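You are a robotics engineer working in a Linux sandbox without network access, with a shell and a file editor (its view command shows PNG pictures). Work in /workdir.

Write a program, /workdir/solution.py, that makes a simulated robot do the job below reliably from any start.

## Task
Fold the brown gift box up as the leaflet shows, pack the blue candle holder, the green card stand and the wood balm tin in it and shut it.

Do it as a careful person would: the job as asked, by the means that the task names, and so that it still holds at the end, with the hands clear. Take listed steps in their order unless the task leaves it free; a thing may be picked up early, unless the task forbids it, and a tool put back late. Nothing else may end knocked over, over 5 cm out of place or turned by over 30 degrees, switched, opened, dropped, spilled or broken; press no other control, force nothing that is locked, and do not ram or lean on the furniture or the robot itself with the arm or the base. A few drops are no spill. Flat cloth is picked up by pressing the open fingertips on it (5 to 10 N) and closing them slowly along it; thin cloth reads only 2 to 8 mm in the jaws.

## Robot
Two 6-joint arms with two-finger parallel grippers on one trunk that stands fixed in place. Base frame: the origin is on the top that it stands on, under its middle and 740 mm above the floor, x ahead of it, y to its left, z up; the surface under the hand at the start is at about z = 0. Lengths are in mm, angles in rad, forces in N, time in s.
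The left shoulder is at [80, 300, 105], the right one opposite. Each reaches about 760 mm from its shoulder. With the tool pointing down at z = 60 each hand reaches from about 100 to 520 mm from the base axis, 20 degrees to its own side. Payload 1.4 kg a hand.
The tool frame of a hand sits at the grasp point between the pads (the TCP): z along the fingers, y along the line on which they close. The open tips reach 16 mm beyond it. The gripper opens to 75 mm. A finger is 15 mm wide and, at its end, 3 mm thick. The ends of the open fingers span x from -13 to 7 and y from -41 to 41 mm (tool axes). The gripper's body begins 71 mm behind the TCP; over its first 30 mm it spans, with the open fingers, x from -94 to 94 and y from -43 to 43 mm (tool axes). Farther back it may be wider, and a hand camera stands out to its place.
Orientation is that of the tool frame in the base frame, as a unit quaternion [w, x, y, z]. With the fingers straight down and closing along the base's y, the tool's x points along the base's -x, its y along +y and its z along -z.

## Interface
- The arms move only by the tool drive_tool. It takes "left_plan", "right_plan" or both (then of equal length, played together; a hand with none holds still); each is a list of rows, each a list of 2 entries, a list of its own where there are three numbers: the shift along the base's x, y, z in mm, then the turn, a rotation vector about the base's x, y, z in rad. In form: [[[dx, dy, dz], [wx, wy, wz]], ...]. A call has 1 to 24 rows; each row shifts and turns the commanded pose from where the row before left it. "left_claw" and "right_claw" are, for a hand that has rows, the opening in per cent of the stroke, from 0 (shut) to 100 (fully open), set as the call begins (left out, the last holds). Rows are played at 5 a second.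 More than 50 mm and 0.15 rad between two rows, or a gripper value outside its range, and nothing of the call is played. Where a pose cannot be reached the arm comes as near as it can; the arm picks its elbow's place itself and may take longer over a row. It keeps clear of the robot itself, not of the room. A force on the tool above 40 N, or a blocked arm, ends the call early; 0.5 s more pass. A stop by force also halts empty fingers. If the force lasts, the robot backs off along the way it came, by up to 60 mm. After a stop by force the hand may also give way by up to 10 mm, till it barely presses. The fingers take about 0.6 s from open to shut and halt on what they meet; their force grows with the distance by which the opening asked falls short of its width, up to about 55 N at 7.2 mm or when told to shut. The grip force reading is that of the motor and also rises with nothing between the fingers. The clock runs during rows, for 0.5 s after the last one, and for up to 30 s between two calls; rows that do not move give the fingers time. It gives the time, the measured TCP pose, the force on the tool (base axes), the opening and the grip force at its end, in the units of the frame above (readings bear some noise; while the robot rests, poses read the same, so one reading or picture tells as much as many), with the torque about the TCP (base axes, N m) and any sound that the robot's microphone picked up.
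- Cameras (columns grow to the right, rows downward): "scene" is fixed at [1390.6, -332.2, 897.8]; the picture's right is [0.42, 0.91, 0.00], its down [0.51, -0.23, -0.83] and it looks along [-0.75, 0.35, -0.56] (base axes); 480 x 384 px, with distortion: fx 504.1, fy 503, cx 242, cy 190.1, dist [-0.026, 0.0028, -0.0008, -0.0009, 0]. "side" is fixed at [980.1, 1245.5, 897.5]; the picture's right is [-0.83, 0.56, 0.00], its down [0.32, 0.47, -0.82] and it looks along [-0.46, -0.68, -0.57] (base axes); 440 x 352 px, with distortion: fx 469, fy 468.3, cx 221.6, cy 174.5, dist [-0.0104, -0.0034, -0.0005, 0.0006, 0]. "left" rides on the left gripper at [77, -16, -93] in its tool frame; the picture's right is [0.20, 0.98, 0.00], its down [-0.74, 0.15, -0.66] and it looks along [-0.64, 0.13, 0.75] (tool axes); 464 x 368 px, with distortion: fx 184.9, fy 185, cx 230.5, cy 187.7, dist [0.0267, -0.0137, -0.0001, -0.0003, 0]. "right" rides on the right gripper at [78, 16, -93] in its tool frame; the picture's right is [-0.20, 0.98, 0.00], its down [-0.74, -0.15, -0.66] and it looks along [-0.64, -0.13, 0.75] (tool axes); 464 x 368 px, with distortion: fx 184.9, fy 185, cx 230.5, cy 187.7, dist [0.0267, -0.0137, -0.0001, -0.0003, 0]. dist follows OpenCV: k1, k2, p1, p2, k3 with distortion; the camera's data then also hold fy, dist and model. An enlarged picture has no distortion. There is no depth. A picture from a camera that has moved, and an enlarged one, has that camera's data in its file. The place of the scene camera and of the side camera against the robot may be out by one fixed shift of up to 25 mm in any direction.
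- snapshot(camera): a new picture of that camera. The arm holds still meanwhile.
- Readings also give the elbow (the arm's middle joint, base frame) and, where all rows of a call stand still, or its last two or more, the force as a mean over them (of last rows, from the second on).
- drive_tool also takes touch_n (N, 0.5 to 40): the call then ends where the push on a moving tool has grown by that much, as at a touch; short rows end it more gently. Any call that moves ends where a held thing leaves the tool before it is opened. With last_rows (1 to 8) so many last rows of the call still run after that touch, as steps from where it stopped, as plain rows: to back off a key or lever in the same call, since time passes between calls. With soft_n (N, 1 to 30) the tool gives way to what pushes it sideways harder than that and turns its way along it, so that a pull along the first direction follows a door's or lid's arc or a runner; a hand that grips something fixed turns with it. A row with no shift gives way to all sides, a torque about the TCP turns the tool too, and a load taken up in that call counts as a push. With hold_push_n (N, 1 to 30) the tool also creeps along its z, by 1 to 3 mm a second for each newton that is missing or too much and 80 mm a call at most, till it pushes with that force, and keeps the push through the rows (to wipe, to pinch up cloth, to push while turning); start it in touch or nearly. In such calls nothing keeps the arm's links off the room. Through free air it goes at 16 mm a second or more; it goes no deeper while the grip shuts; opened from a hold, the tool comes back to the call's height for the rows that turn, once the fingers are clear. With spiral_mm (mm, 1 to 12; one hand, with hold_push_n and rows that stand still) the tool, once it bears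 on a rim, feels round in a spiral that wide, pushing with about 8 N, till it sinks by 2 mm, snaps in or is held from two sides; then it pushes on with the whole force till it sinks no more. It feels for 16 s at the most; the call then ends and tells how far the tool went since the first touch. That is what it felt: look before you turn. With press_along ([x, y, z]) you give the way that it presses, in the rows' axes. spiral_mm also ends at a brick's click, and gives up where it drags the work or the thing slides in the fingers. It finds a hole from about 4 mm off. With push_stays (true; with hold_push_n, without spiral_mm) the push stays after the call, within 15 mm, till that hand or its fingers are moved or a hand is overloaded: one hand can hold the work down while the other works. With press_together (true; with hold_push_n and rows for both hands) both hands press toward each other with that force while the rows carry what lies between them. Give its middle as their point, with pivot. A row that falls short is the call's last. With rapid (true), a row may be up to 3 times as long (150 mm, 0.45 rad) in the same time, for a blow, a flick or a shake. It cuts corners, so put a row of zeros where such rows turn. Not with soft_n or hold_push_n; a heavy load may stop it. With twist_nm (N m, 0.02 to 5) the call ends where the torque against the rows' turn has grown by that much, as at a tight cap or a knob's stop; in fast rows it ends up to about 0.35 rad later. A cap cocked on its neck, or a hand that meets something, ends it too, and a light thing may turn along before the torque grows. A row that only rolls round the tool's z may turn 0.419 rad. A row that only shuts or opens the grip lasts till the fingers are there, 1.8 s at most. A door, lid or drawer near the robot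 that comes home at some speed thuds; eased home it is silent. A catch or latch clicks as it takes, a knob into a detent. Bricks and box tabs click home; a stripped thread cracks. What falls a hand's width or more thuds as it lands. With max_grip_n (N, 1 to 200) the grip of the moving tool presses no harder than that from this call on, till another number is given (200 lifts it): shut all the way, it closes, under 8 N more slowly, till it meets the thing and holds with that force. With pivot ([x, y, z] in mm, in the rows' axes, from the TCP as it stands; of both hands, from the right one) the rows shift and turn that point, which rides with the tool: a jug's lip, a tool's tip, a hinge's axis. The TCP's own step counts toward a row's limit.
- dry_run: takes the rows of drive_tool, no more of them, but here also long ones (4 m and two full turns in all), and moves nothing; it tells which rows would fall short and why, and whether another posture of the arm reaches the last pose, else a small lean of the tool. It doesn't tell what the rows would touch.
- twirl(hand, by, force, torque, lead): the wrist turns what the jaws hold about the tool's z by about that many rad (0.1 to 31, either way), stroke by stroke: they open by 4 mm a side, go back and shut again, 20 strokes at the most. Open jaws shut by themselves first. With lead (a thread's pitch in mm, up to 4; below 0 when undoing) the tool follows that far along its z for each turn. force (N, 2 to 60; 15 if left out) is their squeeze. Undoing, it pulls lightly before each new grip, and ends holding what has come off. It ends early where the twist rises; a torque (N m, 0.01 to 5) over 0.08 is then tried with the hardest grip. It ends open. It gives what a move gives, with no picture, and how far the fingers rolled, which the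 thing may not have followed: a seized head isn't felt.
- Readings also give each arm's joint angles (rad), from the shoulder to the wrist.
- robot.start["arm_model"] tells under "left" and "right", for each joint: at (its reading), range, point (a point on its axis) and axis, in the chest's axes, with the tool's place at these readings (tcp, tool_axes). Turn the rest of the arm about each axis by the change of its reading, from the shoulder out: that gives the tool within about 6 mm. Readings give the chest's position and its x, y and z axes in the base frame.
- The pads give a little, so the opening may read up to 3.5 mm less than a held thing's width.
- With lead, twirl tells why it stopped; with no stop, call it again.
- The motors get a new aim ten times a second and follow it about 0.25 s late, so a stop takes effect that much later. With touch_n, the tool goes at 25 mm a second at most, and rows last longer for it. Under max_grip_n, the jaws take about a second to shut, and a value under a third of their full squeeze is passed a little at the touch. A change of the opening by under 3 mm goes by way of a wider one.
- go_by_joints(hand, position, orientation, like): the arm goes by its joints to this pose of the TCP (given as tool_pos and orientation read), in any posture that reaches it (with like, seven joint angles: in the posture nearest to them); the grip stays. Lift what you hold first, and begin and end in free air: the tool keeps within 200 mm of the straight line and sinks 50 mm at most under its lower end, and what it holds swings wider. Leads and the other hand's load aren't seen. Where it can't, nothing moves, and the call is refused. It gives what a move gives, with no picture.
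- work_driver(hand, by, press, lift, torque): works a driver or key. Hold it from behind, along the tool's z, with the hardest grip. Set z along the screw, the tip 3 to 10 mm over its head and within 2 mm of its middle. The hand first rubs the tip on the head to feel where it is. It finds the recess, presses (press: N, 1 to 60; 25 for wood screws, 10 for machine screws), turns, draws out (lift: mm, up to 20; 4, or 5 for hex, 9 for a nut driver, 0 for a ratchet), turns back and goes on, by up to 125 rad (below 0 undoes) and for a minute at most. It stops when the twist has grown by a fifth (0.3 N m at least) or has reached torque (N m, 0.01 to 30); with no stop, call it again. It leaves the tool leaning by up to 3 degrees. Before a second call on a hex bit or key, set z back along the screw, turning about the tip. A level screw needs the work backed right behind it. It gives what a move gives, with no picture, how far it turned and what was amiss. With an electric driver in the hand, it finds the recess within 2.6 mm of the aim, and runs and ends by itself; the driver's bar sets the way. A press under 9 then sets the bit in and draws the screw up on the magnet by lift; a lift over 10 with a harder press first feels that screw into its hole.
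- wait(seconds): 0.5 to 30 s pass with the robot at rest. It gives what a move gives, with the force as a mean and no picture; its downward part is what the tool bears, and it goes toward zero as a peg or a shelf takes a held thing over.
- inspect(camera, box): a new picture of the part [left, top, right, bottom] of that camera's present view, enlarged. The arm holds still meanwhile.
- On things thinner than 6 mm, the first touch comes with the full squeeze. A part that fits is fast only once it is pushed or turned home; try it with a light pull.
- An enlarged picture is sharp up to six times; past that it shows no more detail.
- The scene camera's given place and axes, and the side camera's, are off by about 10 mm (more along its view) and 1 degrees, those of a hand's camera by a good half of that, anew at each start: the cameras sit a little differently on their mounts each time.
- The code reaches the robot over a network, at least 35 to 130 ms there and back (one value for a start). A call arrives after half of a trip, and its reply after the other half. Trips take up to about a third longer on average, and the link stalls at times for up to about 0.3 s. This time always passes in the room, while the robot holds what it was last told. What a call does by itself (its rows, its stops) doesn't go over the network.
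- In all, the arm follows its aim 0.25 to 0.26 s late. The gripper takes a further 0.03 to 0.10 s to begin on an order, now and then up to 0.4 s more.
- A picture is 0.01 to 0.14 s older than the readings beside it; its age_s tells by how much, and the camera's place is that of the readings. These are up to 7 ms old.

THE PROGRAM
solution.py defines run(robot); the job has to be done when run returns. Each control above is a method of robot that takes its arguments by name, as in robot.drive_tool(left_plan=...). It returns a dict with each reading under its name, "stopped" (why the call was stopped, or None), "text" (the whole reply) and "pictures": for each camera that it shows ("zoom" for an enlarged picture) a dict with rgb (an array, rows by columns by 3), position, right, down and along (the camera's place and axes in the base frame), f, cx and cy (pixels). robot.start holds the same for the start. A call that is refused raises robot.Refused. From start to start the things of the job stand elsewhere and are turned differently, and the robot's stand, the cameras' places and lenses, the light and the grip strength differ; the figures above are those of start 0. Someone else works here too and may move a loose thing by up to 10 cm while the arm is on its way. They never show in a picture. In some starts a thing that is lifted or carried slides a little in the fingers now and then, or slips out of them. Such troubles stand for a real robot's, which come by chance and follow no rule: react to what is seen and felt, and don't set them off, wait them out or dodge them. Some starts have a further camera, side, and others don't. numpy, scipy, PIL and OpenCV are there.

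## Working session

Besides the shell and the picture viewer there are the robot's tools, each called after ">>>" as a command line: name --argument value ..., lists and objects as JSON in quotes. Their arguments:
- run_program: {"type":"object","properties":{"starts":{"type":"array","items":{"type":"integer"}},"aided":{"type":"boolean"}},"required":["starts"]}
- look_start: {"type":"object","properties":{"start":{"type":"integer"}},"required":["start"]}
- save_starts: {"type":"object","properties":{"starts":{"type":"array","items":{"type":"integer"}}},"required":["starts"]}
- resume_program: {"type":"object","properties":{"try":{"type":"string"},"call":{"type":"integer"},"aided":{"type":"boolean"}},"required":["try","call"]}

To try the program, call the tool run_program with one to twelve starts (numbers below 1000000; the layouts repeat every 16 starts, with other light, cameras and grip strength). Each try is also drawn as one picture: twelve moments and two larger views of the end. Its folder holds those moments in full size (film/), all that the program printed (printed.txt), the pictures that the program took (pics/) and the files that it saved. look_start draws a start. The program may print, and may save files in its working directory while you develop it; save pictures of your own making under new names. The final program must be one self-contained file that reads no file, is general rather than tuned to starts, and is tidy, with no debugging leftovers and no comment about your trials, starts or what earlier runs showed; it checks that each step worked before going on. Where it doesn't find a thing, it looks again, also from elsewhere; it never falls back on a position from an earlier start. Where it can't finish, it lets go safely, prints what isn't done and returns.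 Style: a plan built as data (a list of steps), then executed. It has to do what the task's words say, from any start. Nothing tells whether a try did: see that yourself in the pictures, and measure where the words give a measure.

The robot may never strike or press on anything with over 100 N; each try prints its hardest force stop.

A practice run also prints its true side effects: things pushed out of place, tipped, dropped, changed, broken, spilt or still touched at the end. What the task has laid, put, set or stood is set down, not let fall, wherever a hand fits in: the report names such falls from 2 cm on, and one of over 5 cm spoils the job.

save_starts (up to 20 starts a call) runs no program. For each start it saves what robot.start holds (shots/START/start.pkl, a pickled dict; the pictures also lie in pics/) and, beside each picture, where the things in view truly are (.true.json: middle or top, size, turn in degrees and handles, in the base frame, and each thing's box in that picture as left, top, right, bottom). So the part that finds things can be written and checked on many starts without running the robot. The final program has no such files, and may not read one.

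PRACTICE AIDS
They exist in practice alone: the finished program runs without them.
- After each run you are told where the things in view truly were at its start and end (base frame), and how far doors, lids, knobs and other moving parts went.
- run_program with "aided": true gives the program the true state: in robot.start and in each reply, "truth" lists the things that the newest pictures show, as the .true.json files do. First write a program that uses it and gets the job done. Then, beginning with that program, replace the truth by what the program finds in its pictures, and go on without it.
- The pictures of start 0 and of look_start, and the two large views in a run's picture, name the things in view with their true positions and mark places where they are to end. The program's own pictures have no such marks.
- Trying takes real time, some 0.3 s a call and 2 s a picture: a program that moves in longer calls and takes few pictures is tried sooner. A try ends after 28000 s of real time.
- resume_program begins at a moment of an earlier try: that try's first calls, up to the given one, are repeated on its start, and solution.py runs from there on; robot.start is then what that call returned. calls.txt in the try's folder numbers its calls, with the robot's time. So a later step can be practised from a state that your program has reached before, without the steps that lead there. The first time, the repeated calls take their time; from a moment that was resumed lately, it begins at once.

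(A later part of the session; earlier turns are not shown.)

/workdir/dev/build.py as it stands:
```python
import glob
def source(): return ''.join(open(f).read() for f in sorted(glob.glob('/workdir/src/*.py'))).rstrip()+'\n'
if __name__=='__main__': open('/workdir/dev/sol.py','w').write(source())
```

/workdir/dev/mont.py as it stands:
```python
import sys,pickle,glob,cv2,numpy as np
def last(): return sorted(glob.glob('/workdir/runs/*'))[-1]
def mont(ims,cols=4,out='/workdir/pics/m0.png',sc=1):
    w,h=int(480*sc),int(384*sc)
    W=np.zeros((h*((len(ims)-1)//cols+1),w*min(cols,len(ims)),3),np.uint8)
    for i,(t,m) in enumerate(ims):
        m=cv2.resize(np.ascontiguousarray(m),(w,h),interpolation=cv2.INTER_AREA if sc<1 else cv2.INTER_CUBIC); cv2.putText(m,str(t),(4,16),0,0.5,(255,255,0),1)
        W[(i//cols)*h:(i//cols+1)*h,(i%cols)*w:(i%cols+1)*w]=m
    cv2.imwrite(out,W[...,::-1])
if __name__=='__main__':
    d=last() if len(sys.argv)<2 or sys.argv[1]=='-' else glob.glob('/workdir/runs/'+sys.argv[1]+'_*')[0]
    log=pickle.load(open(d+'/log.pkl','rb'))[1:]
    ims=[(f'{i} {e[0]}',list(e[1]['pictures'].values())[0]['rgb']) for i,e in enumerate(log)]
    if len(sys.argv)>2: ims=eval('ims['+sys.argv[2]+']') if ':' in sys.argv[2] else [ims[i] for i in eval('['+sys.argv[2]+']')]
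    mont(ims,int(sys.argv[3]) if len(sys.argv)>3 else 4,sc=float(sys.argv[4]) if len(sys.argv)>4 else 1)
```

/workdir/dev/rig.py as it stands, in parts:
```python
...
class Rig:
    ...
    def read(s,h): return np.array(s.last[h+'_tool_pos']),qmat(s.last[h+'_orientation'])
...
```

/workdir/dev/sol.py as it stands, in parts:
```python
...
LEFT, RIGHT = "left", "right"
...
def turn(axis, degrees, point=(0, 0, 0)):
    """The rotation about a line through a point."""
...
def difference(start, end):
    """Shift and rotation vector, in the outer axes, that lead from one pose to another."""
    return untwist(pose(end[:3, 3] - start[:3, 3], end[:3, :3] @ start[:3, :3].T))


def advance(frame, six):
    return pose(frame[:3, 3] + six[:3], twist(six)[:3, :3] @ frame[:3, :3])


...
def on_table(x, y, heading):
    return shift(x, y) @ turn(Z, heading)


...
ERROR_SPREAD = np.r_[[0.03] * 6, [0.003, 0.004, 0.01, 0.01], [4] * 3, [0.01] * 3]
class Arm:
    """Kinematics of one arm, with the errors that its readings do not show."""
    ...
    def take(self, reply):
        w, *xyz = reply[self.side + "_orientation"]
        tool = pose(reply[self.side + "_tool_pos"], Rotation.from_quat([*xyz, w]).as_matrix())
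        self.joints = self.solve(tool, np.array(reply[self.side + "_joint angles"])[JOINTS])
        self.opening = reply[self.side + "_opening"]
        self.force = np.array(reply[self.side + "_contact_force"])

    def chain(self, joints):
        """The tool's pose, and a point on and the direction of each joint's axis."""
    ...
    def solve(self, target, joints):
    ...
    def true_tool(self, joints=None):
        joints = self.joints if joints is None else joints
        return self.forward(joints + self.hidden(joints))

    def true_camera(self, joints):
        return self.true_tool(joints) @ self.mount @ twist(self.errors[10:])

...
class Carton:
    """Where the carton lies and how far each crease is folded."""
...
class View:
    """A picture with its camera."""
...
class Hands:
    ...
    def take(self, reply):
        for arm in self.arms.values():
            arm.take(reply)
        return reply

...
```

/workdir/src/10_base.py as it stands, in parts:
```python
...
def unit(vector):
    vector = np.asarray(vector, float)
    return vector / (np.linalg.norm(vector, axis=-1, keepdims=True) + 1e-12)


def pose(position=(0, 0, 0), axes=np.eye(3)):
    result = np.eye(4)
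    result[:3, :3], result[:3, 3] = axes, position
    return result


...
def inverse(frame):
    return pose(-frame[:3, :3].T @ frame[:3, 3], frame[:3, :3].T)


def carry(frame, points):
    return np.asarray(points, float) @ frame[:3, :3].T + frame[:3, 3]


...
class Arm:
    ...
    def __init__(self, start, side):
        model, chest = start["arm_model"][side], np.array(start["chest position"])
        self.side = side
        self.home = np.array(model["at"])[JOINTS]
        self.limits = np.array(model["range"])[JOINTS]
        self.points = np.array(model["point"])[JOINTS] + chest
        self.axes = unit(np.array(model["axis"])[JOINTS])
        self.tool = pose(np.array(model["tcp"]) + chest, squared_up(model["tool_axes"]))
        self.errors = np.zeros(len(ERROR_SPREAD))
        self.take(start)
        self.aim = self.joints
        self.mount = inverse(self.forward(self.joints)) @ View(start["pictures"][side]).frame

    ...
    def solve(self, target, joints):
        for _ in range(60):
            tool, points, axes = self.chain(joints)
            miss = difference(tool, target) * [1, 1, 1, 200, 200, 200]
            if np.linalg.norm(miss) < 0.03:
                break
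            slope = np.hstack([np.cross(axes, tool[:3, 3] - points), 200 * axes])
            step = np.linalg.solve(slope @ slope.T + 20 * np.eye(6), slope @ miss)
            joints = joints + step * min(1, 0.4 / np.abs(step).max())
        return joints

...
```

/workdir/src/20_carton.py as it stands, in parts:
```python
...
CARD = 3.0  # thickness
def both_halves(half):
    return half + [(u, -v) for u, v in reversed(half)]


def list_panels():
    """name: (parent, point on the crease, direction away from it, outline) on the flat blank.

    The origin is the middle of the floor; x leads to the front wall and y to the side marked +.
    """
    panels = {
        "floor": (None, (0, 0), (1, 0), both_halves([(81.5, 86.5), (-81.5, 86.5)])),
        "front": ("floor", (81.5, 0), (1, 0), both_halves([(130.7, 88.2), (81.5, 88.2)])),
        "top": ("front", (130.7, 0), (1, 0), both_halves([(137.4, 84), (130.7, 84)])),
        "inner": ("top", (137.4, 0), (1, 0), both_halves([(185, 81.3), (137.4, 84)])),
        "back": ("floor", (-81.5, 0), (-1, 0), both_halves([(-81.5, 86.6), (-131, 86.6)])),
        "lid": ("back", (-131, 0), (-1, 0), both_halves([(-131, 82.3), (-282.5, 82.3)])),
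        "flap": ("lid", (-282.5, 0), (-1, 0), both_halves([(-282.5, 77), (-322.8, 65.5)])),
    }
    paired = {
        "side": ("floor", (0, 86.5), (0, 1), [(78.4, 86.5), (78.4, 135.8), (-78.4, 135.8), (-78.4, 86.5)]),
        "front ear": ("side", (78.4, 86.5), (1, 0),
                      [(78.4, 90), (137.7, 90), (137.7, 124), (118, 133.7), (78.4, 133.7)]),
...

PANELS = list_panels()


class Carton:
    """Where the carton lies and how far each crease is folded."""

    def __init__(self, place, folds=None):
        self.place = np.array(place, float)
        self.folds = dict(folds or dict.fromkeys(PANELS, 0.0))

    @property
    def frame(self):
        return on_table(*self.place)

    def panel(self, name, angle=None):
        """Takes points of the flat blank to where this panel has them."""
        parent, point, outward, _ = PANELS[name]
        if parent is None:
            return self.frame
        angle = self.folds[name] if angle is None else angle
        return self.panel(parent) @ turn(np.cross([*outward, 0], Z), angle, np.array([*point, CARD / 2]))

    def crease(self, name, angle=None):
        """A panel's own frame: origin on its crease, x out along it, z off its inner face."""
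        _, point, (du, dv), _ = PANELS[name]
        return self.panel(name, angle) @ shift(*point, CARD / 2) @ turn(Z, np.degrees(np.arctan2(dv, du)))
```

```bash
cd /workdir; cat $(ls -d runs/* | tail -1)/out.txt; python3 dev/mont.py - 0:24 6 .66
```

```text
(460, 370, 170, 25, -40, -90) [-0.07, 0.39, -0.52, 0.56, 0.44, 0.22] [-0.4  1.6 -1. ] [2.  1.3 0.6]
(410, 300, 130, 0, 20, -115) [0.11, -0.18, 0.16, -0.18, -0.22, -0.14] [-0.1 -1.2 -0.1] [ 0.4 -0.5  0.1]
(300, 220, 130, 10, 40, -105) [0.38, 0.08, -0.4, 0.53, -0.81, 0.07] [-2.  -2.2 -0.2] [-0.7  0.7 -0.1]
(340, 210, 110, 30, 0, -40) [0.31, 0.19, -0.2, 0.35, 0.19, -0.23] [-0.6 -0.7 -0.1] [ 1.9 -0.1 -0.5]
(450, 240, 140, 15, 25, 5) [-0.08, -0.08, 0.17, -0.27, -0.27, -0.52] [ 0.3  0.1 -0.4] [-1.6  1.1 -1. ]
(470, 270, 140, 15, 5, -5) [-0.05, -0.09, -0.07, -0.17, 0.35, 0.07] [1.  1.2 1.1] [-1.6 -0.2 -0.5]
(330, 380, 110, 30, -35, 50) [0.08, 0.27, -0.24, 0.12, 0.4, -0.42] [ 0.   0.9 -1.2] [0.8 1.9 1.3]
(340, 240, 120, 15, -45, 100) [0.11, 0.2, -0.24, -0.17, 0.32, -0.5] [ 0.6  0.4 -1.1] [-0.1  0.4  0.9]
(400, 180, 90, -5, -15, 110) [-0.33, -0.48, 0.57, -0.48, -0.27, -0.78] [-0.5  1.3  0.8] [0.6 0.2 1. ]
(350, 310, 100, 30, 15, 50) [-0.15, 0.21, -0.32, 0.47, -0.32, 0.04] [-0.4 -0.2  0.1] [1.2 0.1 1.7]
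(460, 130, 150, 25, 40, 85) [0.06, 0.18, -0.89, 0.34, -0.38, -0.22] [ 0.9 -2.4  2.7] [-0.2  2.   0. ]
(380, 280, 110, 55, 0, 110) [0.4, 0.44, -0.21, 0.46, 0.63, -0.52] [-0.2 -0.6 -3. ] [ 0.  -0.5  0.5]
(310, 130, 180, 50, 35, 90) [-0.14, 0.62, -0.56, 0.65, -0.14, 0.09] [ 1.2  0.1 -2.8] [ 0.8  0.8 -0.4]
(540, 120, 170, 50, 35, 90) [-0.13, -0.02, -0.09, -0.09, -0.35, -0.16] [ 0.5 -0.2  1.5] [-4.  -1.5 -1.2]
(290, 190, 160, 30, 30, 75) [0.14, -0.24, 0.26, -0.06, -0.19, -0.31] [-1.9  0.4  1. ] [-1.4 -1.  -1.2]
(380, 140, 120, 20, -5, 80) [0.04, 1.33, -2.77, 1.7, 0.04, -0.03] [-0.3 -0.   0.4] [-0.1  1.9  0.4]
(280, 170, 90, 20, -30, 65) [0.06, 0.83, -1.77, 0.73, -0.17, -0.02] [-0.4  2.4  0.5] [-0.5 -0.6 -0.2]
(350, 190, 100, 35, -25, 60) [0.07, 0.59, -0.59, 0.44, 0.22, -0.2] [-0.1  0.2 -2.3] [0.3 4.6 0.9]
(440, 120, 120, 50, 45, -90) [-0.22, 0.31, 0.07, 0.06, 0.27, -0.49] [ 1.8 -1.8 -4.2] [ 0.3  0.8 -0.1]
(320, 80, 170, 30, 35, -110) [-0.25, 0.15, -0.44, 0.15, -0.32, -0.56] [ 1.7 -0.5  1.7] [2.2 1.4 0.5]
(320, 100, 160, 15, 10, -110) [-0.05, -0.52, 0.69, -0.5, -0.12, -0.18] [-0.4 -0.6  1. ] [-1.3 -2.2 -1.5]
(370, 200, 200, 45, -25, -105) [-0.07, -0.48, 1.12, -0.36, -0.56, -0.29] [-1.9 -1.5 -2.9] [1.3 3.7 1.2]
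(320, 120, 140, 65, -10, -95) [0.07, -0.0, 0.5, -0.08, 0.08, 0.2] [-1.3 -1.3 -3.4] [ 1.2  2.8 -0.3]
(320, 90, 150, 75, 40, -110) [-0.05, 0.12, -0.17, 0.23, 0.18, -0.31] [ 1.1  0.2 -0.8] [-0.2 -1.3  0.9]
real 63
```

View /workdir/pics/m0.png

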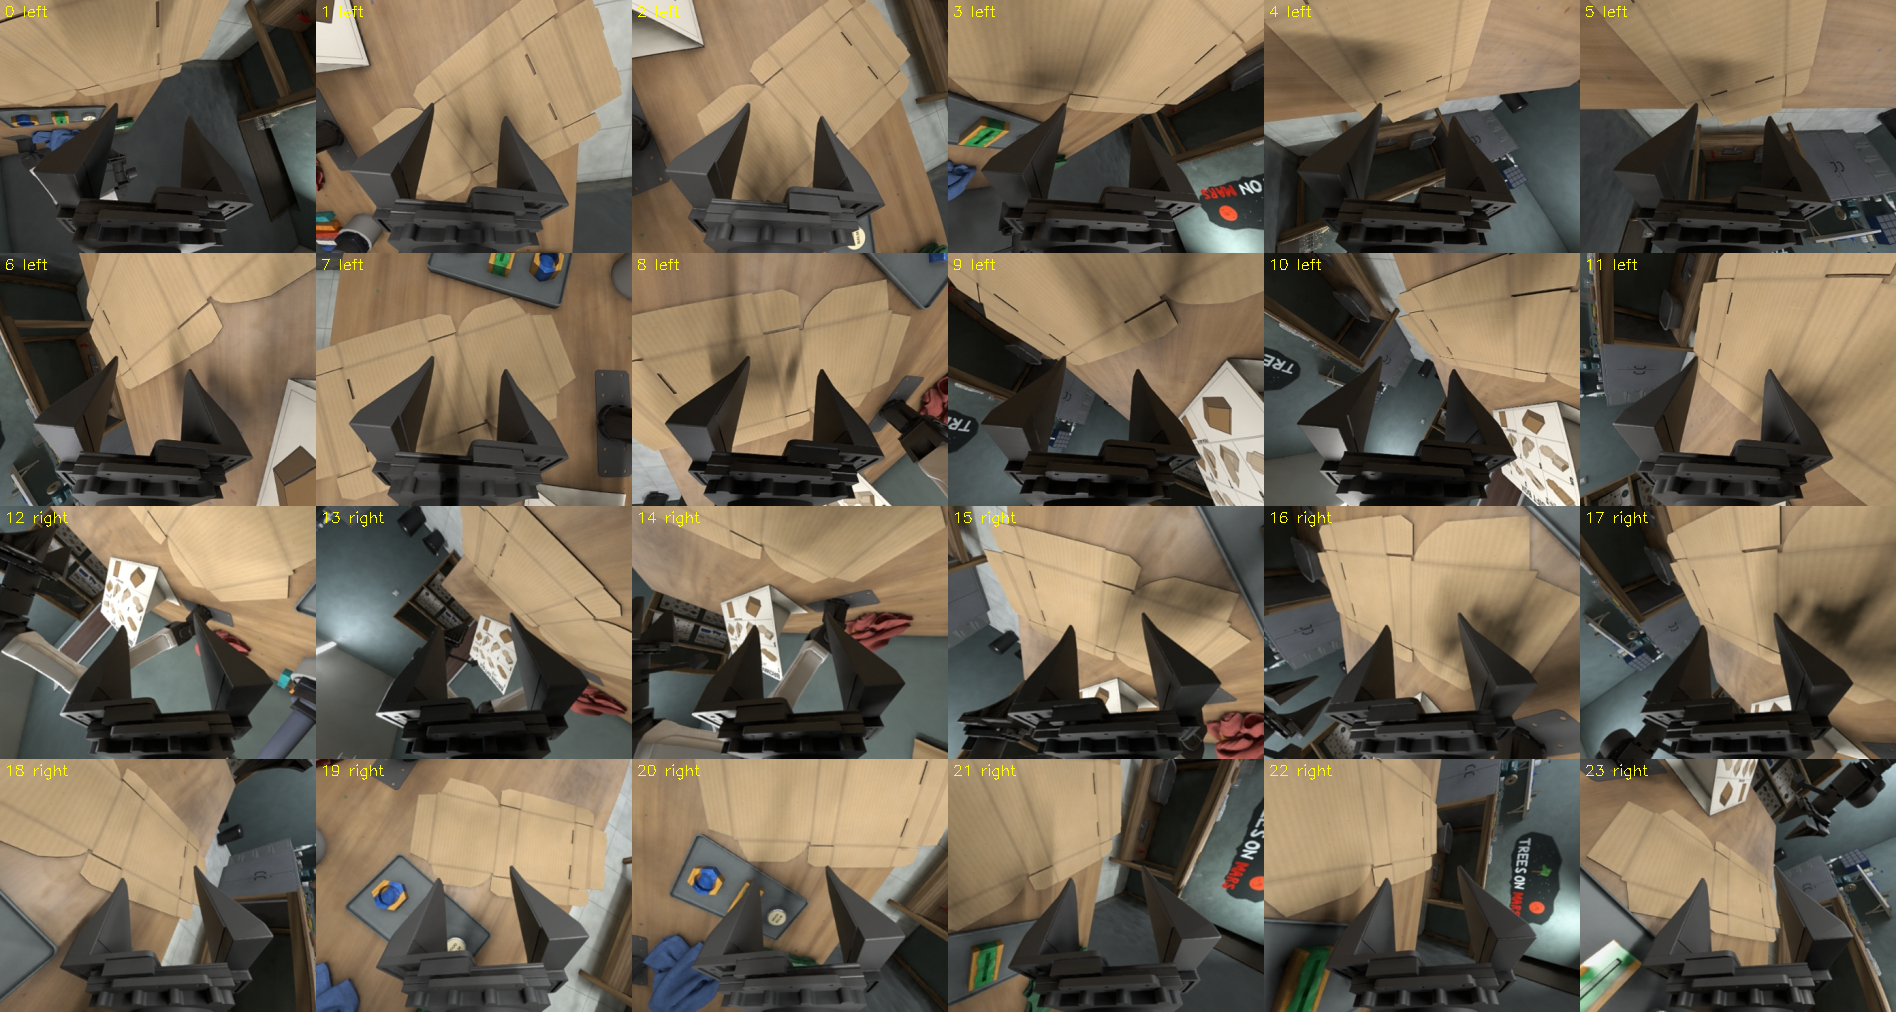

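```bash
cd /workdir; python3 - <<'E'
import re
s=open('src/20_carton.py').read()
s=s.replace('''both_halves([(185, 81.3), (137.4, 84)])),''','''
                  both_halves([(184, 30), (187, 32), (187, 64), (184, 66), (184, 81.3), (137.4, 84)])),''').replace('(1, 0), \n','(1, 0),\n')
s=s.replace('''PANELS = list_panels()

''','''PANELS = list_panels()
NAMES = list(PANELS)
SLOTS = [[(72.6, v - 18.5), (72.6, v + 18.5), (77.3, v + 18.5), (77.3, v - 18.5)] for v in (48, -48)]


class Blank:
    """The flat blank: which panel lies where, and points along its cut edges."""

    def __init__(self):
        self.map = np.full((1400, 1400), -1, np.int16)
        outlines = [(i, panel[3]) for i, panel in enumerate(PANELS.values())]
        for index, outline in outlines + [(-1, slot) for slot in SLOTS]:
            cv2.fillPoly(self.map, [np.round(2 * np.array(outline) + 700).astype(np.int32)], index)
        samples = []
        for index, outline in outlines + [(0, slot) for slot in SLOTS]:
            for a, b in zip(np.array(outline, float), np.roll(outline, -1, 0)):
                count = int(np.linalg.norm(b - a) / 4)
                samples += [(index, *(a + (b - a) * (k + 0.5) / count), CARD, *unit(b - a), 0) for k in range(count)]
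        samples = np.array(samples)
        samples = samples[self.panel_at(samples[:, 1:4] + np.cross(samples[:, 4:], Z)) < 0]
        self.owner, self.points, self.along = samples[:, 0].astype(int), samples[:, 1:4], samples[:, 4:]
        self.outward = np.cross(self.along, Z)

    def panel_at(self, points):
        cells = np.clip(np.round(2 * points[..., :2] + 700), 0, 1399).astype(int)
        return self.map[cells[..., 1], cells[..., 0]]


BLANK = Blank()

''')
s=s.rstrip()+'''

    def panels(self):
        return np.array([self.panel(name) for name in PANELS])

    def hides(self, eye, points, owner):
        """Which of the points another panel than their own hides from the eye."""
        hidden = np.zeros(len(points), bool)
        for index, frame in enumerate(self.panels()):
            start, ends = carry(inverse(frame), eye), carry(inverse(frame), points)
            for face in (0, CARD):
                part = (start[2] - face) / (start[2] - ends[:, 2] + 1e-9)
                met = BLANK.panel_at(start + part[:, None] * (ends - start)) == index
                hidden |= met & (part > 0) & (part < 0.995) & (owner != index)
        return hidden


'''
open('src/20_carton.py','w').write(s)
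s=open('src/10_base.py').read()
s=s.replace('''def pose(position''','''def cross(a, b):
    a, b = np.asarray(a), np.asarray(b)
    return a[..., [1, 2, 0]] * b[..., [2, 0, 1]] - a[..., [2, 0, 1]] * b[..., [1, 2, 0]]


def pose(position''')
open('src/10_base.py','w').write(s)
E
sed -i 's/np\.cross/cross/g' src/*.py; python3 dev/build.py
cat > /tmp/t1.py <<'E'
import sys,pickle,glob;sys.path.insert(0,'/workdir/dev')
from sol import *
from mont import mont
ims=[]
for d in sorted(glob.glob('/workdir/runs/017*')):
    log=pickle.load(open(d+'/log.pkl','rb'))
    for i in (2,7):
        v=View(log[1+i][1]['pictures']['left'])
        l=np.log(cv2.GaussianBlur(v.rgb,(0,0),1)+8)
        hue=l[...,1]-0.6*l[...,0]-0.4*l[...,2]
        for im in (v.rgb,np.clip((hue-np.median(hue[:150]))*1500+128,0,255)[...,None].repeat(3,2)): ims.append((d[-3:],im.astype('u1')))
mont(ims,4,sc=.8)
E
python3 /tmp/t1.py
```

```text
(no output)
```

View /workdir/pics/m0.png

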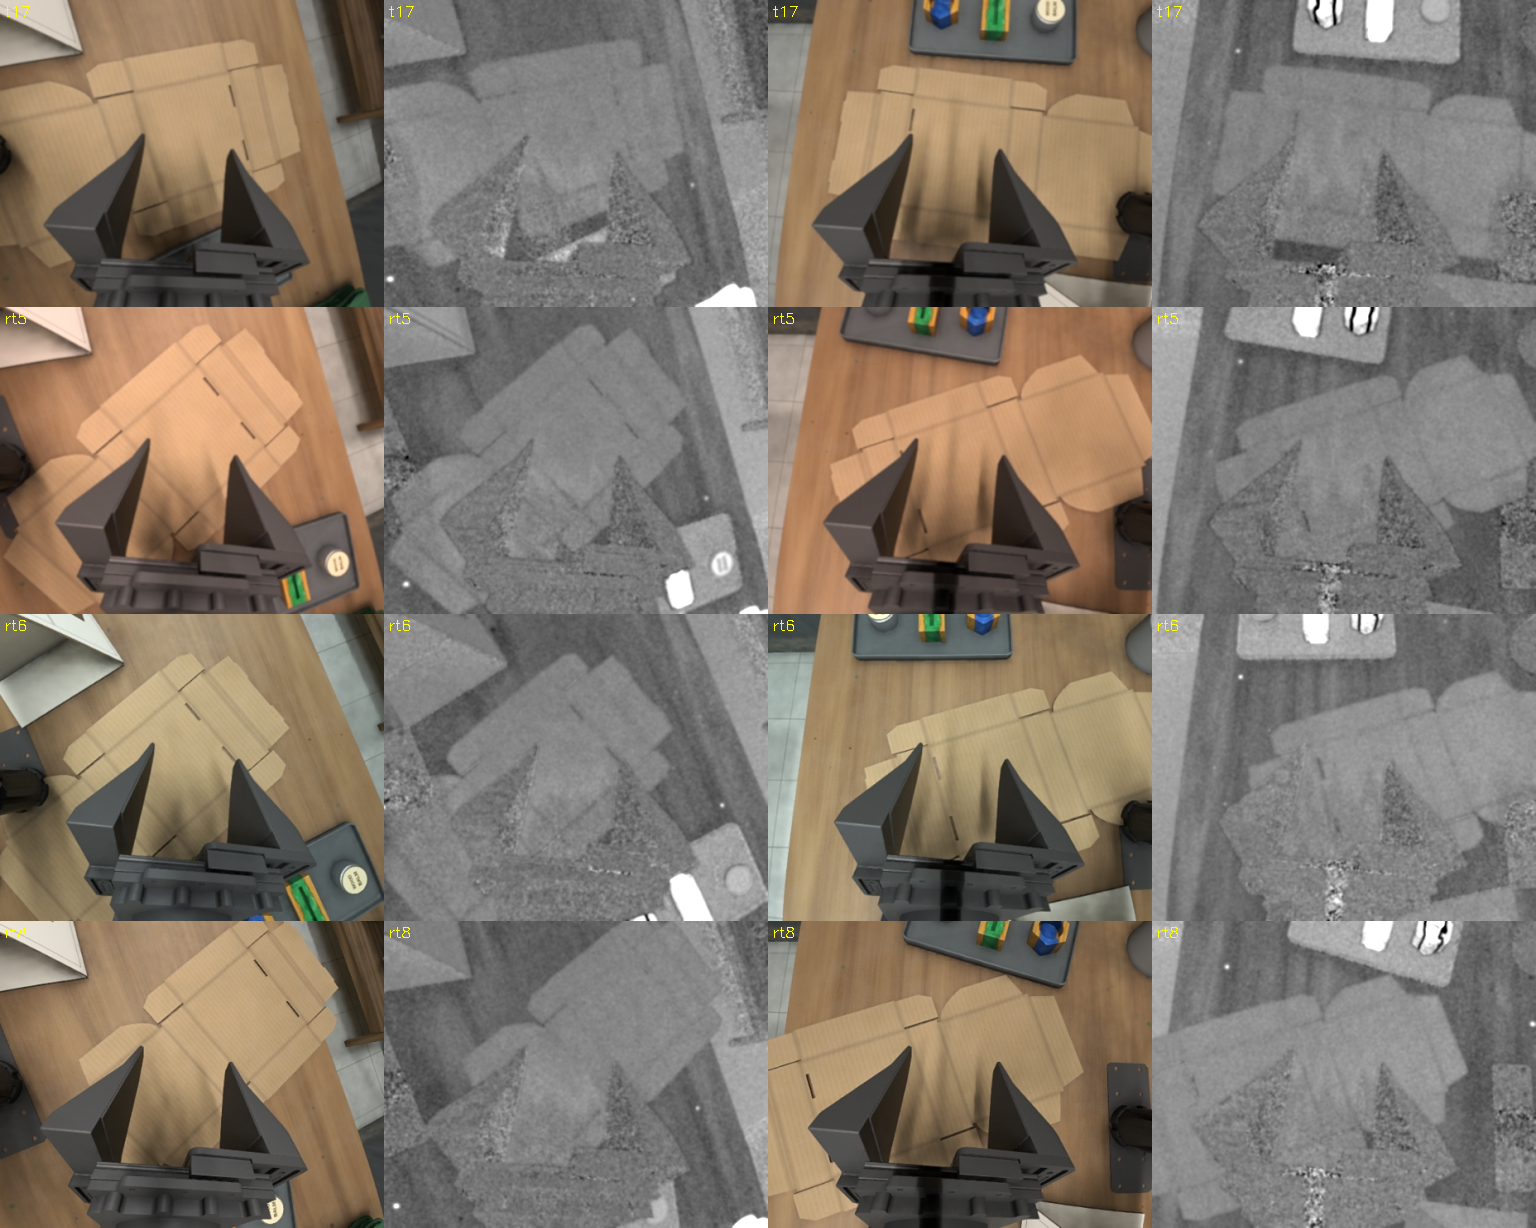

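```bash
cd /workdir; cat > src/32_match.py <<'E'
def sample(image, pixels):
    pixels = pixels.astype(np.float32)
    return cv2.remap(image, pixels[..., 0], pixels[..., 1], cv2.INTER_LINEAR, borderValue=0)


def blur(image, width):
    return cv2.GaussianBlur(image.astype(np.float32), (0, 0), width)


class HandView(View):
    """A hand camera's picture, its colours balanced on the grey gripper at its lower edge."""

    def __init__(self, picture, arm):
        super().__init__(picture)
        self.arm = arm
        self.joints = arm.solve(self.frame @ inverse(arm.mount), arm.joints)
        rows, columns = self.rgb.shape[:2]
        grey = self.rgb[int(0.82 * rows):, int(0.35 * columns):int(0.65 * columns)].mean((0, 1))
        self.log = np.log(blur(self.rgb * grey.mean() / grey, 0.6) + 8)
        red, green, blue = np.moveaxis(self.log, 2, 0)
        self.hue = green - 0.6 * red - 0.4 * blue  # higher on card than on wood
        self.tone = green + 2.5 * self.hue
        self.warm = blur(red - blue, 1.2) > 0.25
        robot = (~self.warm & (green < np.log(130))).astype(np.uint8)
        robot = cv2.morphologyEx(robot, cv2.MORPH_OPEN, np.ones((4, 4)))
        robot[[0, -1]] = robot[:, [0, -1]] = 1
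        self.clear = 1 - cv2.dilate(robot, np.ones((9, 9))).astype(np.float32)

    @property
    def camera(self):
        return self.arm.true_camera(self.joints)


def search_blank(views):
    """The rough place of the flat blank: where its shape covers the most card colour."""
    cell, size = 5, 280
    grid = np.stack([*np.meshgrid(*[(np.arange(size) - size / 2) * cell] * 2), np.zeros((size, size))], -1)
    middle = np.mean([view.frame[:3, 3] for view in views], 0) * [1, 1, 0]
    votes = np.zeros((size, size), np.float32)
    for view in views:
        hue = blur(view.hue, 2)
        wood, card = np.percentile(hue[view.warm], [12, 88])
        vote = np.where(view.warm, np.clip(2 * (hue - wood) / (card - wood) - 1, -1, 1), -1) * view.clear
        votes += sample(vote.astype(np.float32), view.pixels(grid + middle, view.camera))
    patch, found = grid[70:-69, 70:-69], []
    for heading in range(-180, 180, 3):
        shape = (BLANK.panel_at(carry(turn(Z, -heading), patch)) >= 0).astype(np.float32)
        _, score, _, (column, row) = cv2.minMaxLoc(cv2.matchTemplate(votes, shape, cv2.TM_CCORR))
        found.append((score, *(grid[row + 70, column + 70] + middle)[:2], heading))
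    return Carton(max(found)[1:])


class Match:
    """Fits the carton's cut edges to a picture.

    The unknowns are the camera's error, the carton's place and the named folds; each is given
    with its spread.
    """

    def __init__(self, view, carton, camera=(1, 0.004), place=(0.01, 0.01), folds=None):
        self.view, self.guess, self.names, self.start = view, carton, list(folds or {}), view.camera
        self.spread = np.r_[[camera[0]] * 3, [camera[1]] * 3, place[0], place, list((folds or {}).values())]
        self.random = np.random.default_rng(0)
        state, self.share, self.count = np.zeros(len(self.spread)), 0.0, 0
        for reach, scatter in ((36, 1.0), (14, 0.35), (4, 0), (2.5, 0), (2, 0)):
            owner, slope, offsets, strength = self.profiles(state, reach)
            if len(owner) < 20:
                break
            if scatter:
                state = state + self.search(state, slope, offsets, strength, scatter)
            else:
                state = state + self.refine(state, slope, offsets, strength, owner)
        self.camera, self.carton = self.scene(state)

    def scene(self, state):
        change = state * self.spread
        carton = Carton(self.guess.place + change[6:9], self.guess.folds)
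        for name, angle in zip(self.names, change[9:]):
            carton.folds[name] += angle
        return advance(self.start, change[:6]), carton

    def profiles(self, state, reach):
        """For each edge point in sight: how it moves with the unknowns, and the contrast across it."""
        camera, carton = self.scene(state)
        frames, owner = carton.panels(), BLANK.owner

        def placed(points, panels=frames):
            return np.einsum("nij,nj->ni", panels[owner, :3, :3], points) + panels[owner, :3, 3]

        eye = np.array([carry(inverse(frame), camera[:3, 3]) for frame in frames])[owner]
        flat = BLANK.points - CARD * Z * (eye[:, 2:] < CARD / 2)
        pixels = self.view.pixels(placed(flat), camera)
        along = unit(self.view.pixels(placed(flat + BLANK.along), camera) - pixels)
        across = along[:, ::-1] * [1, -1]
        beyond = self.view.pixels(placed(flat + BLANK.outward), camera) - pixels
        across *= np.sign((beyond * across).sum(1, keepdims=True))
        slope = []
        for nudge in np.eye(len(state)) * 0.01:
            other_camera, other = self.scene(state + nudge)
            slope.append(((self.view.pixels(placed(flat, other.panels()), other_camera) - pixels) * across).sum(1))
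        seen = (sample(self.view.clear, pixels[None])[0] > 0.5) & ~carton.hides(camera[:3, 3], placed(flat), owner)
        offsets = np.arange(-reach - 1, reach + 1.01, 0.5)
        line = pixels[:, None] + offsets[:, None] * across[:, None]
        tone = sum(sample(self.view.tone, line + k * along[:, None]) for k in (-1.5, 0, 1.5)) / 3
        strength = (tone[:, :-4] - tone[:, 4:]) * sample(self.view.clear, line)[:, 2:-2]
        darker_beyond = (placed(flat)[:, 2] < 5) & (eye[:, 2] > 0) | ((unit(eye - flat) * BLANK.outward).sum(1) > 0.4)
        strength = np.where(darker_beyond[:, None], strength, np.abs(strength))
        return owner[seen], 100 * np.array(slope).T[seen], offsets[2:-2], strength[seen]

    def search(self, state, slope, offsets, strength, scatter):
        """A coarse step, by drawing guesses closer and closer round the best ones."""
        gain = np.clip((strength - 0.04) / 0.1, 0, 1).astype(np.float32)
        mean, spread = np.zeros(len(state)), scatter ** 2 * np.eye(len(state))
        for width in np.geomspace(offsets[-1] / 3, 2, 7):
            soft = cv2.GaussianBlur(cv2.dilate(gain, np.ones((1, int(width) | 1))), (0, 1), width)
            soft[:, [0, -1]] = 0
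            steps = self.random.multivariate_normal(mean, spread, 1500)
            cells = np.clip(2 * (steps @ slope.T - offsets[0]) + 0.5, 0, len(offsets) - 1).astype(int)
            scores = soft[np.arange(len(soft)), cells].sum(1) - 0.5 * ((state + steps) ** 2).sum(1)
            best = steps[np.argsort(scores)[-60:]]
            mean, spread = best.mean(0), 1.5 * np.cov(best.T)
        return mean

    def refine(self, state, slope, offsets, strength, owner):
        """A robust least-squares step toward the nearest edges."""
        rows = np.arange(len(strength))
        peak = np.clip(strength.argmax(1), 1, len(offsets) - 2)
        before, top, after = (strength[rows, peak + k] for k in (-1, 0, 1))
        found = (top > 0.05) & (top >= np.maximum(before, after))
        wanted = offsets[peak] + np.clip(0.25 * (before - after) / np.minimum(before - 2 * top + after, -1e-6), -1, 1)
        step = np.zeros(len(state))
        for _ in range(6):
            weights = 2 * found / (1 + (3 * (slope @ step - wanted) / offsets[-1]) ** 2) ** 2
            self.information = slope.T @ (slope * weights[:, None]) + np.eye(len(state))
            step = np.linalg.solve(self.information, slope.T @ (weights * wanted) - state)
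        fits = found & (np.abs(slope @ step - wanted) < 1)
        self.share, self.count = fits.mean(), fits.sum()
        self.support = {name: (fits[owner == i].sum(), (owner == i).sum()) for i, name in enumerate(PANELS)}
        return step

    @property
    def covariance(self):
        return np.linalg.inv(self.information) * np.outer(self.spread, self.spread)


def calibrate(arms, matches, carton):
    """Finds the arms' hidden errors and the blank's place from many views of the blank."""
    seen = [(match.view, inverse(match.carton.frame) @ match.camera,
             np.linalg.inv(np.linalg.cholesky(match.covariance[:6, :6] + np.diag([0.3] * 3 + [1e-5] * 3))))
            for match in matches]

    def misfit(unknowns):
        for arm, errors in zip(arms, unknowns[3:].reshape(len(arms), -1)):
            arm.errors = errors * ERROR_SPREAD
        frame = on_table(*unknowns[:3])
        misses = [scale @ difference(frame @ camera, view.camera) for view, camera, scale in seen]
        return np.r_[np.concatenate([miss / (1 + miss @ miss / 30) ** 0.25 for miss in misses]), unknowns[3:]]

    start = np.r_[carton.place, np.concatenate([arm.errors / ERROR_SPREAD for arm in arms])]
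    best = least_squares(misfit, start, method="lm", x_scale="jac", ftol=1e-3).x
    misfit(best)
    return Carton(best[:3])


E
python3 dev/build.py
cat > dev/draw.py <<'E'
from sol import *
def draw(view,carton,camera,sc=2):
    im=cv2.resize(np.clip(view.rgb,0,255).astype('u1'),None,fx=sc,fy=sc,interpolation=cv2.INTER_CUBIC)
    F=carton.panels();o=BLANK.owner
    eye=np.array([carry(inverse(f),camera[:3,3]) for f in F])[o]
    fl=BLANK.points-CARD*Z*(eye[:,2:]<1.5)
    P=np.einsum('nij,nj->ni',F[o,:3,:3],fl)+F[o,:3,3];h=carton.hides(camera[:3,3],P,o)
    for x,k in zip(view.pixels(P,camera),h):
        if not k and np.abs(x).max()<3000: cv2.circle(im,tuple(int(round(c)) for c in (x+.5)*sc-.5),1,(0,255,255),-1)
    return im
E
cat > /tmp/t2.py <<'E'
import sys,pickle,glob,time;sys.path.insert(0,'/workdir/dev')
from sol import *
from mont import mont
from draw import draw
np.set_printoptions(precision=2,suppress=True,linewidth=200)
for d in sorted(glob.glob('/workdir/runs/017*')):
    t=time.time();log=pickle.load(open(d+'/log.pkl','rb'));A={h:Arm(log[0][1],h) for h in(LEFT,RIGHT)};V=[]
    for h,r,last,place,f in log[1:]: A[h].take(last);V.append(HandView(r['pictures'][h],A[h]))
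    c=search_blank([V[1],V[2],V[7]]);print(d,c.place,place,time.time()-t)
    M=[Match(v,c,camera=(12,.04)) for v in V];print([(round(m.share*100),int(m.count)) for m in M],time.time()-t)
    c=calibrate(list(A.values()),[m for m in M if m.share>.65],c);print(c.place,time.time()-t)
    M=[Match(v,c,camera=(4,.015)) for v in V];print([(round(m.share*100),int(m.count)) for m in M])
    c=calibrate(list(A.values()),[m for m in M if m.share>.65],c);print(c.place,time.time()-t)
    for a in A.values(): print(np.degrees(a.errors[:10]),a.errors[10:13],np.degrees(a.errors[13:]))
    R=[]
    for m in M:
        v=m.view;E=c.frame@inverse(m.carton.frame)@m.camera@inverse(v.camera);T=v.arm.true_tool(v.joints);e=difference(T,E@T);R.append(np.r_[e[:3],np.degrees(e[3:])])
    R=np.array(R);print(R[:12].std(0),R[12:].std(0))
mont([(i,draw(m.view,m.carton,m.camera)) for i,m in enumerate(M)][::3],4)
E
python3 /tmp/t2.py
```

```text
/workdir/runs/017_start17 [335.3 232.8  -6. ] [344. 231.  -4.] 1.0375480651855469
[(90, 218), (90, 347), (96, 405), (95, 247), (99, 148), (99, 109), (99, 149), (91, 297), (82, 135), (92, 128), (89, 235), (96, 182), (95, 217), (88, 289), (99, 218), (94, 293), (91, 291), (94, 212), (96, 255), (97, 376), (99, 273), (100, 211), (96, 232), (93, 377)] 6.117753028869629
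[350.8  229.41  -4.54] 12.546438694000244
[(90, 217), (90, 347), (95, 400), (95, 247), (99, 148), (99, 109), (99, 149), (91, 297), (82, 135), (93, 128), (89, 235), (96, 181), (95, 217), (88, 289), (99, 219), (94, 293), (91, 291), (93, 210), (96, 255), (97, 376), (99, 273), (100, 211), (96, 232), (93, 377)]
[350.9  229.35  -4.55] 18.88473868370056
[ 0.48 -0.05 -0.16 -1.41  0.1   1.45  0.01 -0.07  0.57  0.36] [ 1.07 -3.81 -1.47] [-0.21  0.49  0.17]
[-2.22 -0.03  2.27  1.49 -3.23  2.11  0.01 -0.18 -0.06  0.61] [4.59 3.02 7.12] [-0.33 -0.39 -0.26]
[0.95 0.71 0.65 0.33 0.21 0.09] [1.3  1.25 1.2  0.31 0.31 0.16]
/workdir/runs/017_start5 [340.97 243.63  21.  ] [338. 247.  23.] 1.726557731628418
[(91, 223), (98, 400), (96, 404), (92, 226), (94, 102), (99, 96), (93, 214), (97, 304), (90, 321), (92, 193), (84, 184), (97, 238), (94, 231), (93, 289), (96, 193), (94, 354), (95, 330), (95, 288), (98, 269), (98, 463), (100, 252), (100, 181), (96, 220), (97, 384)] 7.00270414352417
[337.54 246.18  22.55] 14.216836214065552
[(91, 223), (98, 400), (96, 404), (93, 227), (95, 103), (99, 96), (93, 215), (97, 304), (89, 320), (92, 193), (84, 184), (97, 238), (94, 231), (93, 290), (96, 193), (94, 354), (95, 329), (95, 288), (97, 268), (98, 463), (100, 252), (99, 180), (96, 219), (97, 384)]
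[337.5  246.17  22.55] 20.49993896484375
[ 0.19  0.1   0.24  0.33 -0.25  0.57 -0.01 -0.04  0.61  0.14] [-0.37 -1.51 -3.7 ] [-0.06 -0.32 -0.32]
[-0.25  0.52 -0.08  1.05  1.22  0.73 -0.    0.03  0.36  0.31] [-1.29 -3.44 -2.84] [-0.47  0.01  0.18]
[0.59 0.83 0.49 0.23 0.2  0.13] [1.25 1.2  1.12 0.23 0.16 0.12]
/workdir/runs/017_start6 [302.03 237.9   15.  ] [295. 245.  18.] 0.8458578586578369
[(94, 206), (91, 396), (96, 349), (99, 191), (99, 134), (100, 117), (100, 206), (98, 292), (89, 364), (94, 152), (96, 191), (98, 179), (87, 264), (85, 290), (89, 238), (93, 325), (87, 262), (94, 247), (93, 225), (95, 418), (100, 232), (99, 164), (99, 185), (94, 356)] 6.046143531799316
[285.61 254.12  19.56] 12.690188646316528
[(95, 209), (91, 396), (96, 349), (99, 191), (99, 134), (100, 117), (100, 206), (98, 292), (89, 364), (95, 153), (96, 192), (98, 179), (87, 264), (85, 291), (90, 239), (92, 324), (87, 262), (94, 247), (93, 223), (95, 418), (100, 232), (100, 165), (99, 185), (94, 356)]
[285.38 254.22  19.59] 19.56563138961792
[-1.73  0.42  0.51  2.88  0.12 -2.42 -0.04 -0.05  0.6  -0.06] [-3.01  1.83 -5.34] [ 0.44 -0.5   0.11]
[ 1.5  -0.09  0.93 -1.25  0.08  3.77  0.04 -0.05  0.24  0.2 ] [8.11 0.2  2.4 ] [ 0.47 -0.29 -0.16]
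[0.66 0.75 0.66 0.29 0.25 0.18] [1.32 1.31 1.42 0.27 0.16 0.2 ]
/workdir/runs/017_start8 [456.57 267.27  21.  ] [462. 274.  21.] 0.9356343746185303
[(85, 203), (80, 332), (84, 283), (96, 267), (91, 187), (79, 195), (93, 254), (96, 341), (91, 310), (91, 171), (75, 249), (94, 246), (99, 165), (85, 361), (99, 181), (80, 380), (91, 391), (89, 276), (82, 309), (80, 389), (83, 209), (87, 209), (91, 262), (89, 377)] 6.285913467407227
[460.12 282.27  21.99] 11.502298831939697
[(86, 206), (80, 332), (84, 283), (95, 266), (91, 187), (79, 196), (93, 253), (96, 341), (91, 310), (91, 171), (75, 249), (94, 247), (99, 165), (85, 361), (99, 181), (80, 380), (91, 391), (89, 276), (82, 310), (80, 388), (83, 210), (87, 209), (91, 261), (89, 377)]
[460.15 282.3   21.98] 18.29215431213379
[-0.51  0.19  0.16  0.65  1.96  0.87 -0.03  0.03  0.33 -0.6 ] [ 2.53  4.51 -2.06] [ 0.2   0.25 -0.06]
[ 0.52  0.55 -0.   -1.07  0.12  1.78 -0.   -0.03  0.25  0.37] [ 0.47 -0.19 -2.4 ] [-0.37 -0.32 -0.05]
[0.86 1.07 1.   0.4  0.26 0.19] [1.79 0.9  0.86 0.26 0.23 0.16]
```

```bash
cd /workdir; cat > /tmp/t3.py <<'E'
import sys,pickle,glob,time,os;sys.path.insert(0,'/workdir/dev')
from sol import *
np.set_printoptions(precision=2,suppress=True,linewidth=220)
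if not os.path.exists('/tmp/t3.pkl'):
  D=[]
  for d in sorted(glob.glob('/workdir/runs/017*')):
    log=pickle.load(open(d+'/log.pkl','rb'));A={h:Arm(log[0][1],h) for h in(LEFT,RIGHT)};E={LEFT:[],RIGHT:[]}
    for h,r,last,place,f in log[1:]:
        a=A[h];q0=a.joints;a.take(last);v=HandView(r['pictures'][h],a);m=Match(v,Carton(place),camera=(12,.04))
        a.errors=np.r_[np.zeros(6),np.ones(4),np.zeros(6)];tq=a.hidden(v.joints);a.errors=np.zeros(16)
        T,P,Ax=a.chain(v.joints)
        E[h].append(dict(q=v.joints,dq=v.joints-q0,tq=tq,T=T,P=P,Ax=Ax,cam=v.camera,e=difference(v.camera,m.camera),C=m.covariance[:6,:6],place=place))
    D+=[E[LEFT],E[RIGHT]]
  pickle.dump(D,open('/tmp/t3.pkl','wb'))
D=pickle.load(open('/tmp/t3.pkl','rb'))
def cols(d):
    p=d['cam'][:3,3];Jq=np.hstack([cross(d['Ax'],p-d['P']),d['Ax']]).T;R=d['cam'][:3,:3];O=np.zeros((3,3));I=np.eye(3)
    rotat=lambda c:np.hstack([cross(I,p-c),I]).T
    return dict(off=Jq,flex=Jq*d['tq'],mt=np.vstack([R,O]),mr=np.vstack([O,R]),lashg=Jq*np.tanh(d['tq']/.05),lashd=Jq*np.sign(d['dq']),gain=Jq*(d['q']-[0,.43,1.26,1.45,1.57,0]),
      s1=np.hstack([Jq*np.sin(d['q']),Jq*np.cos(d['q'])]),s2=np.hstack([Jq*np.sin(2*d['q']),Jq*np.cos(2*d['q'])]),base=np.vstack([I,O]),baser=rotat(d['P'][0]),
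      link=np.vstack([unit(np.diff(d['P'],axis=0)).T,np.zeros((3,5))]),box=np.c_[np.vstack([I,O])[:,:2]*.3,rotat(np.r_[d['place'][:2],0])[:,2]*.005])
CO=[[cols(d) for d in E] for E in D]
def nll(s,show=False):
    tot=0
    for E,co in zip(D,CO):
        ks=[k for k in co[0] if s.get(k)]
        G=np.vstack([np.hstack([c[k]*s[k] for k in ks]) for c in co]);e=np.concatenate([d['e'] for d in E]);N=np.zeros((len(e),)*2)
        for i,(d,c) in enumerate(zip(E,co)): N[6*i:6*i+6,6*i:6*i+6]=d['C']*s['v']**2+np.diag([s['nt']**2]*3+[s['nr']**2]*3)+c['off']@c['off'].T*s['nq']**2
        K=G@G.T+N;al=np.linalg.solve(K,e);tot+=.5*(e@al+np.linalg.slogdet(K)[1])
        if show:
            x=G.T@al;i=0;o=''
            for k in ks:
                n=co[0][k].shape[1]
                if k in show: o+=f" {k}{x[i:i+n]*s[k]*(1 if k in('mt','base','link') else 57.3)}"
                i+=n
            print(o)
    return tot
s=dict(off=.025,flex=.005,mt=4,mr=.007,lashg=.002,lashd=.002,gain=.003,s1=.003,s2=.002,base=2,baser=.003,link=1,box=1,v=2,nt=.4,nr=.002,nq=.001)
b=nll(s)
for it in range(7):
    for k in s:
        if k=='box': continue
        for f in(.6,1.4):
            t=dict(s);t[k]*=f;c=nll(t)
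            if c<b-.01: b,s=c,t
print(b,{k:round(v,4) for k,v in s.items()})
for k in s:
    t=dict(s);t[k]*=.01;print(k,round(nll(t)-b,1),end='; ')
print();nll(s,('off','flex','lashg','lashd'))
E
python3 /tmp/t3.py
```

```text
-1100.270755911523 {'off': 0.025, 'flex': 0.0001, 'mt': 4, 'mr': 0.007, 'lashg': 0.0039, 'lashd': 0.0002, 'gain': 0.0006, 's1': 0.0001, 's2': 0.0004, 'base': 3.92, 'baser': 0.0115, 'link': 0.1296, 'box': 1, 'v': 2, 'nt': 0.2822, 'nr': 0.0001, 'nq': 0.001}
off 1830.2; flex -0.2; mt 951.9; mr 291.7; lashg 107.7; lashd 0.1; gain 3.1; s1 -0.0; s2 0.1; base 404.8; baser 158.1; link -0.0; box -0.1; v 1490.5; nt 4.8; nr -0.0; nq 133.3; 
 off[ 0.36  0.21 -0.23 -1.41  0.08  1.96] flex[ 0.  0. -0.  0.  0.  0.] lashg[ 0.    0.01 -0.01  0.25  0.12  0.  ] lashd[-0.  0. -0.  0. -0.  0.]
 off[-1.    0.83  0.12  1.86 -3.22  2.96] flex[0. 0. 0. 0. 0. 0.] lashg[0.   0.02 0.   0.05 0.17 0.  ] lashd[ 0.   -0.    0.   -0.01 -0.   -0.  ]
 off[-0.18  0.24  0.    0.72 -0.29  0.6 ] flex[ 0.  0. -0.  0.  0.  0.] lashg[0.   0.01 0.   0.27 0.21 0.  ] lashd[ 0. -0.  0. -0. -0. -0.]
 off[0.02 0.62 0.21 1.3  1.08 1.01] flex[0. 0. 0. 0. 0. 0.] lashg[0.   0.02 0.01 0.03 0.14 0.  ] lashd[ 0.   -0.01  0.   -0.   -0.   -0.  ]
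 off[-0.05  0.68  0.36  3.12  0.09 -2.53] flex[ 0. -0. -0.  0.  0.  0.] lashg[0.   0.02 0.01 0.33 0.23 0.  ] lashd[ 0. -0.  0. -0. -0. -0.]
 off[ 0.04  0.93  0.4  -1.05 -0.36  4.21] flex[0. 0. 0. 0. 0. 0.] lashg[ 0.    0.02  0.01 -0.03  0.19  0.  ] lashd[-0. -0.  0. -0. -0. -0.]
 off[0.49 0.67 0.47 0.79 1.91 1.03] flex[ 0. -0.  0.  0.  0.  0.] lashg[0.   0.02 0.01 0.3  0.21 0.  ] lashd[ 0. -0.  0. -0. -0.  0.]
 off[-0.2   0.68 -0.11 -0.56 -0.09  2.05] flex[0. 0. 0. 0. 0. 0.] lashg[ 0.    0.02 -0.   -0.01  0.19  0.  ] lashd[ 0. -0.  0. -0. -0. -0.]
```

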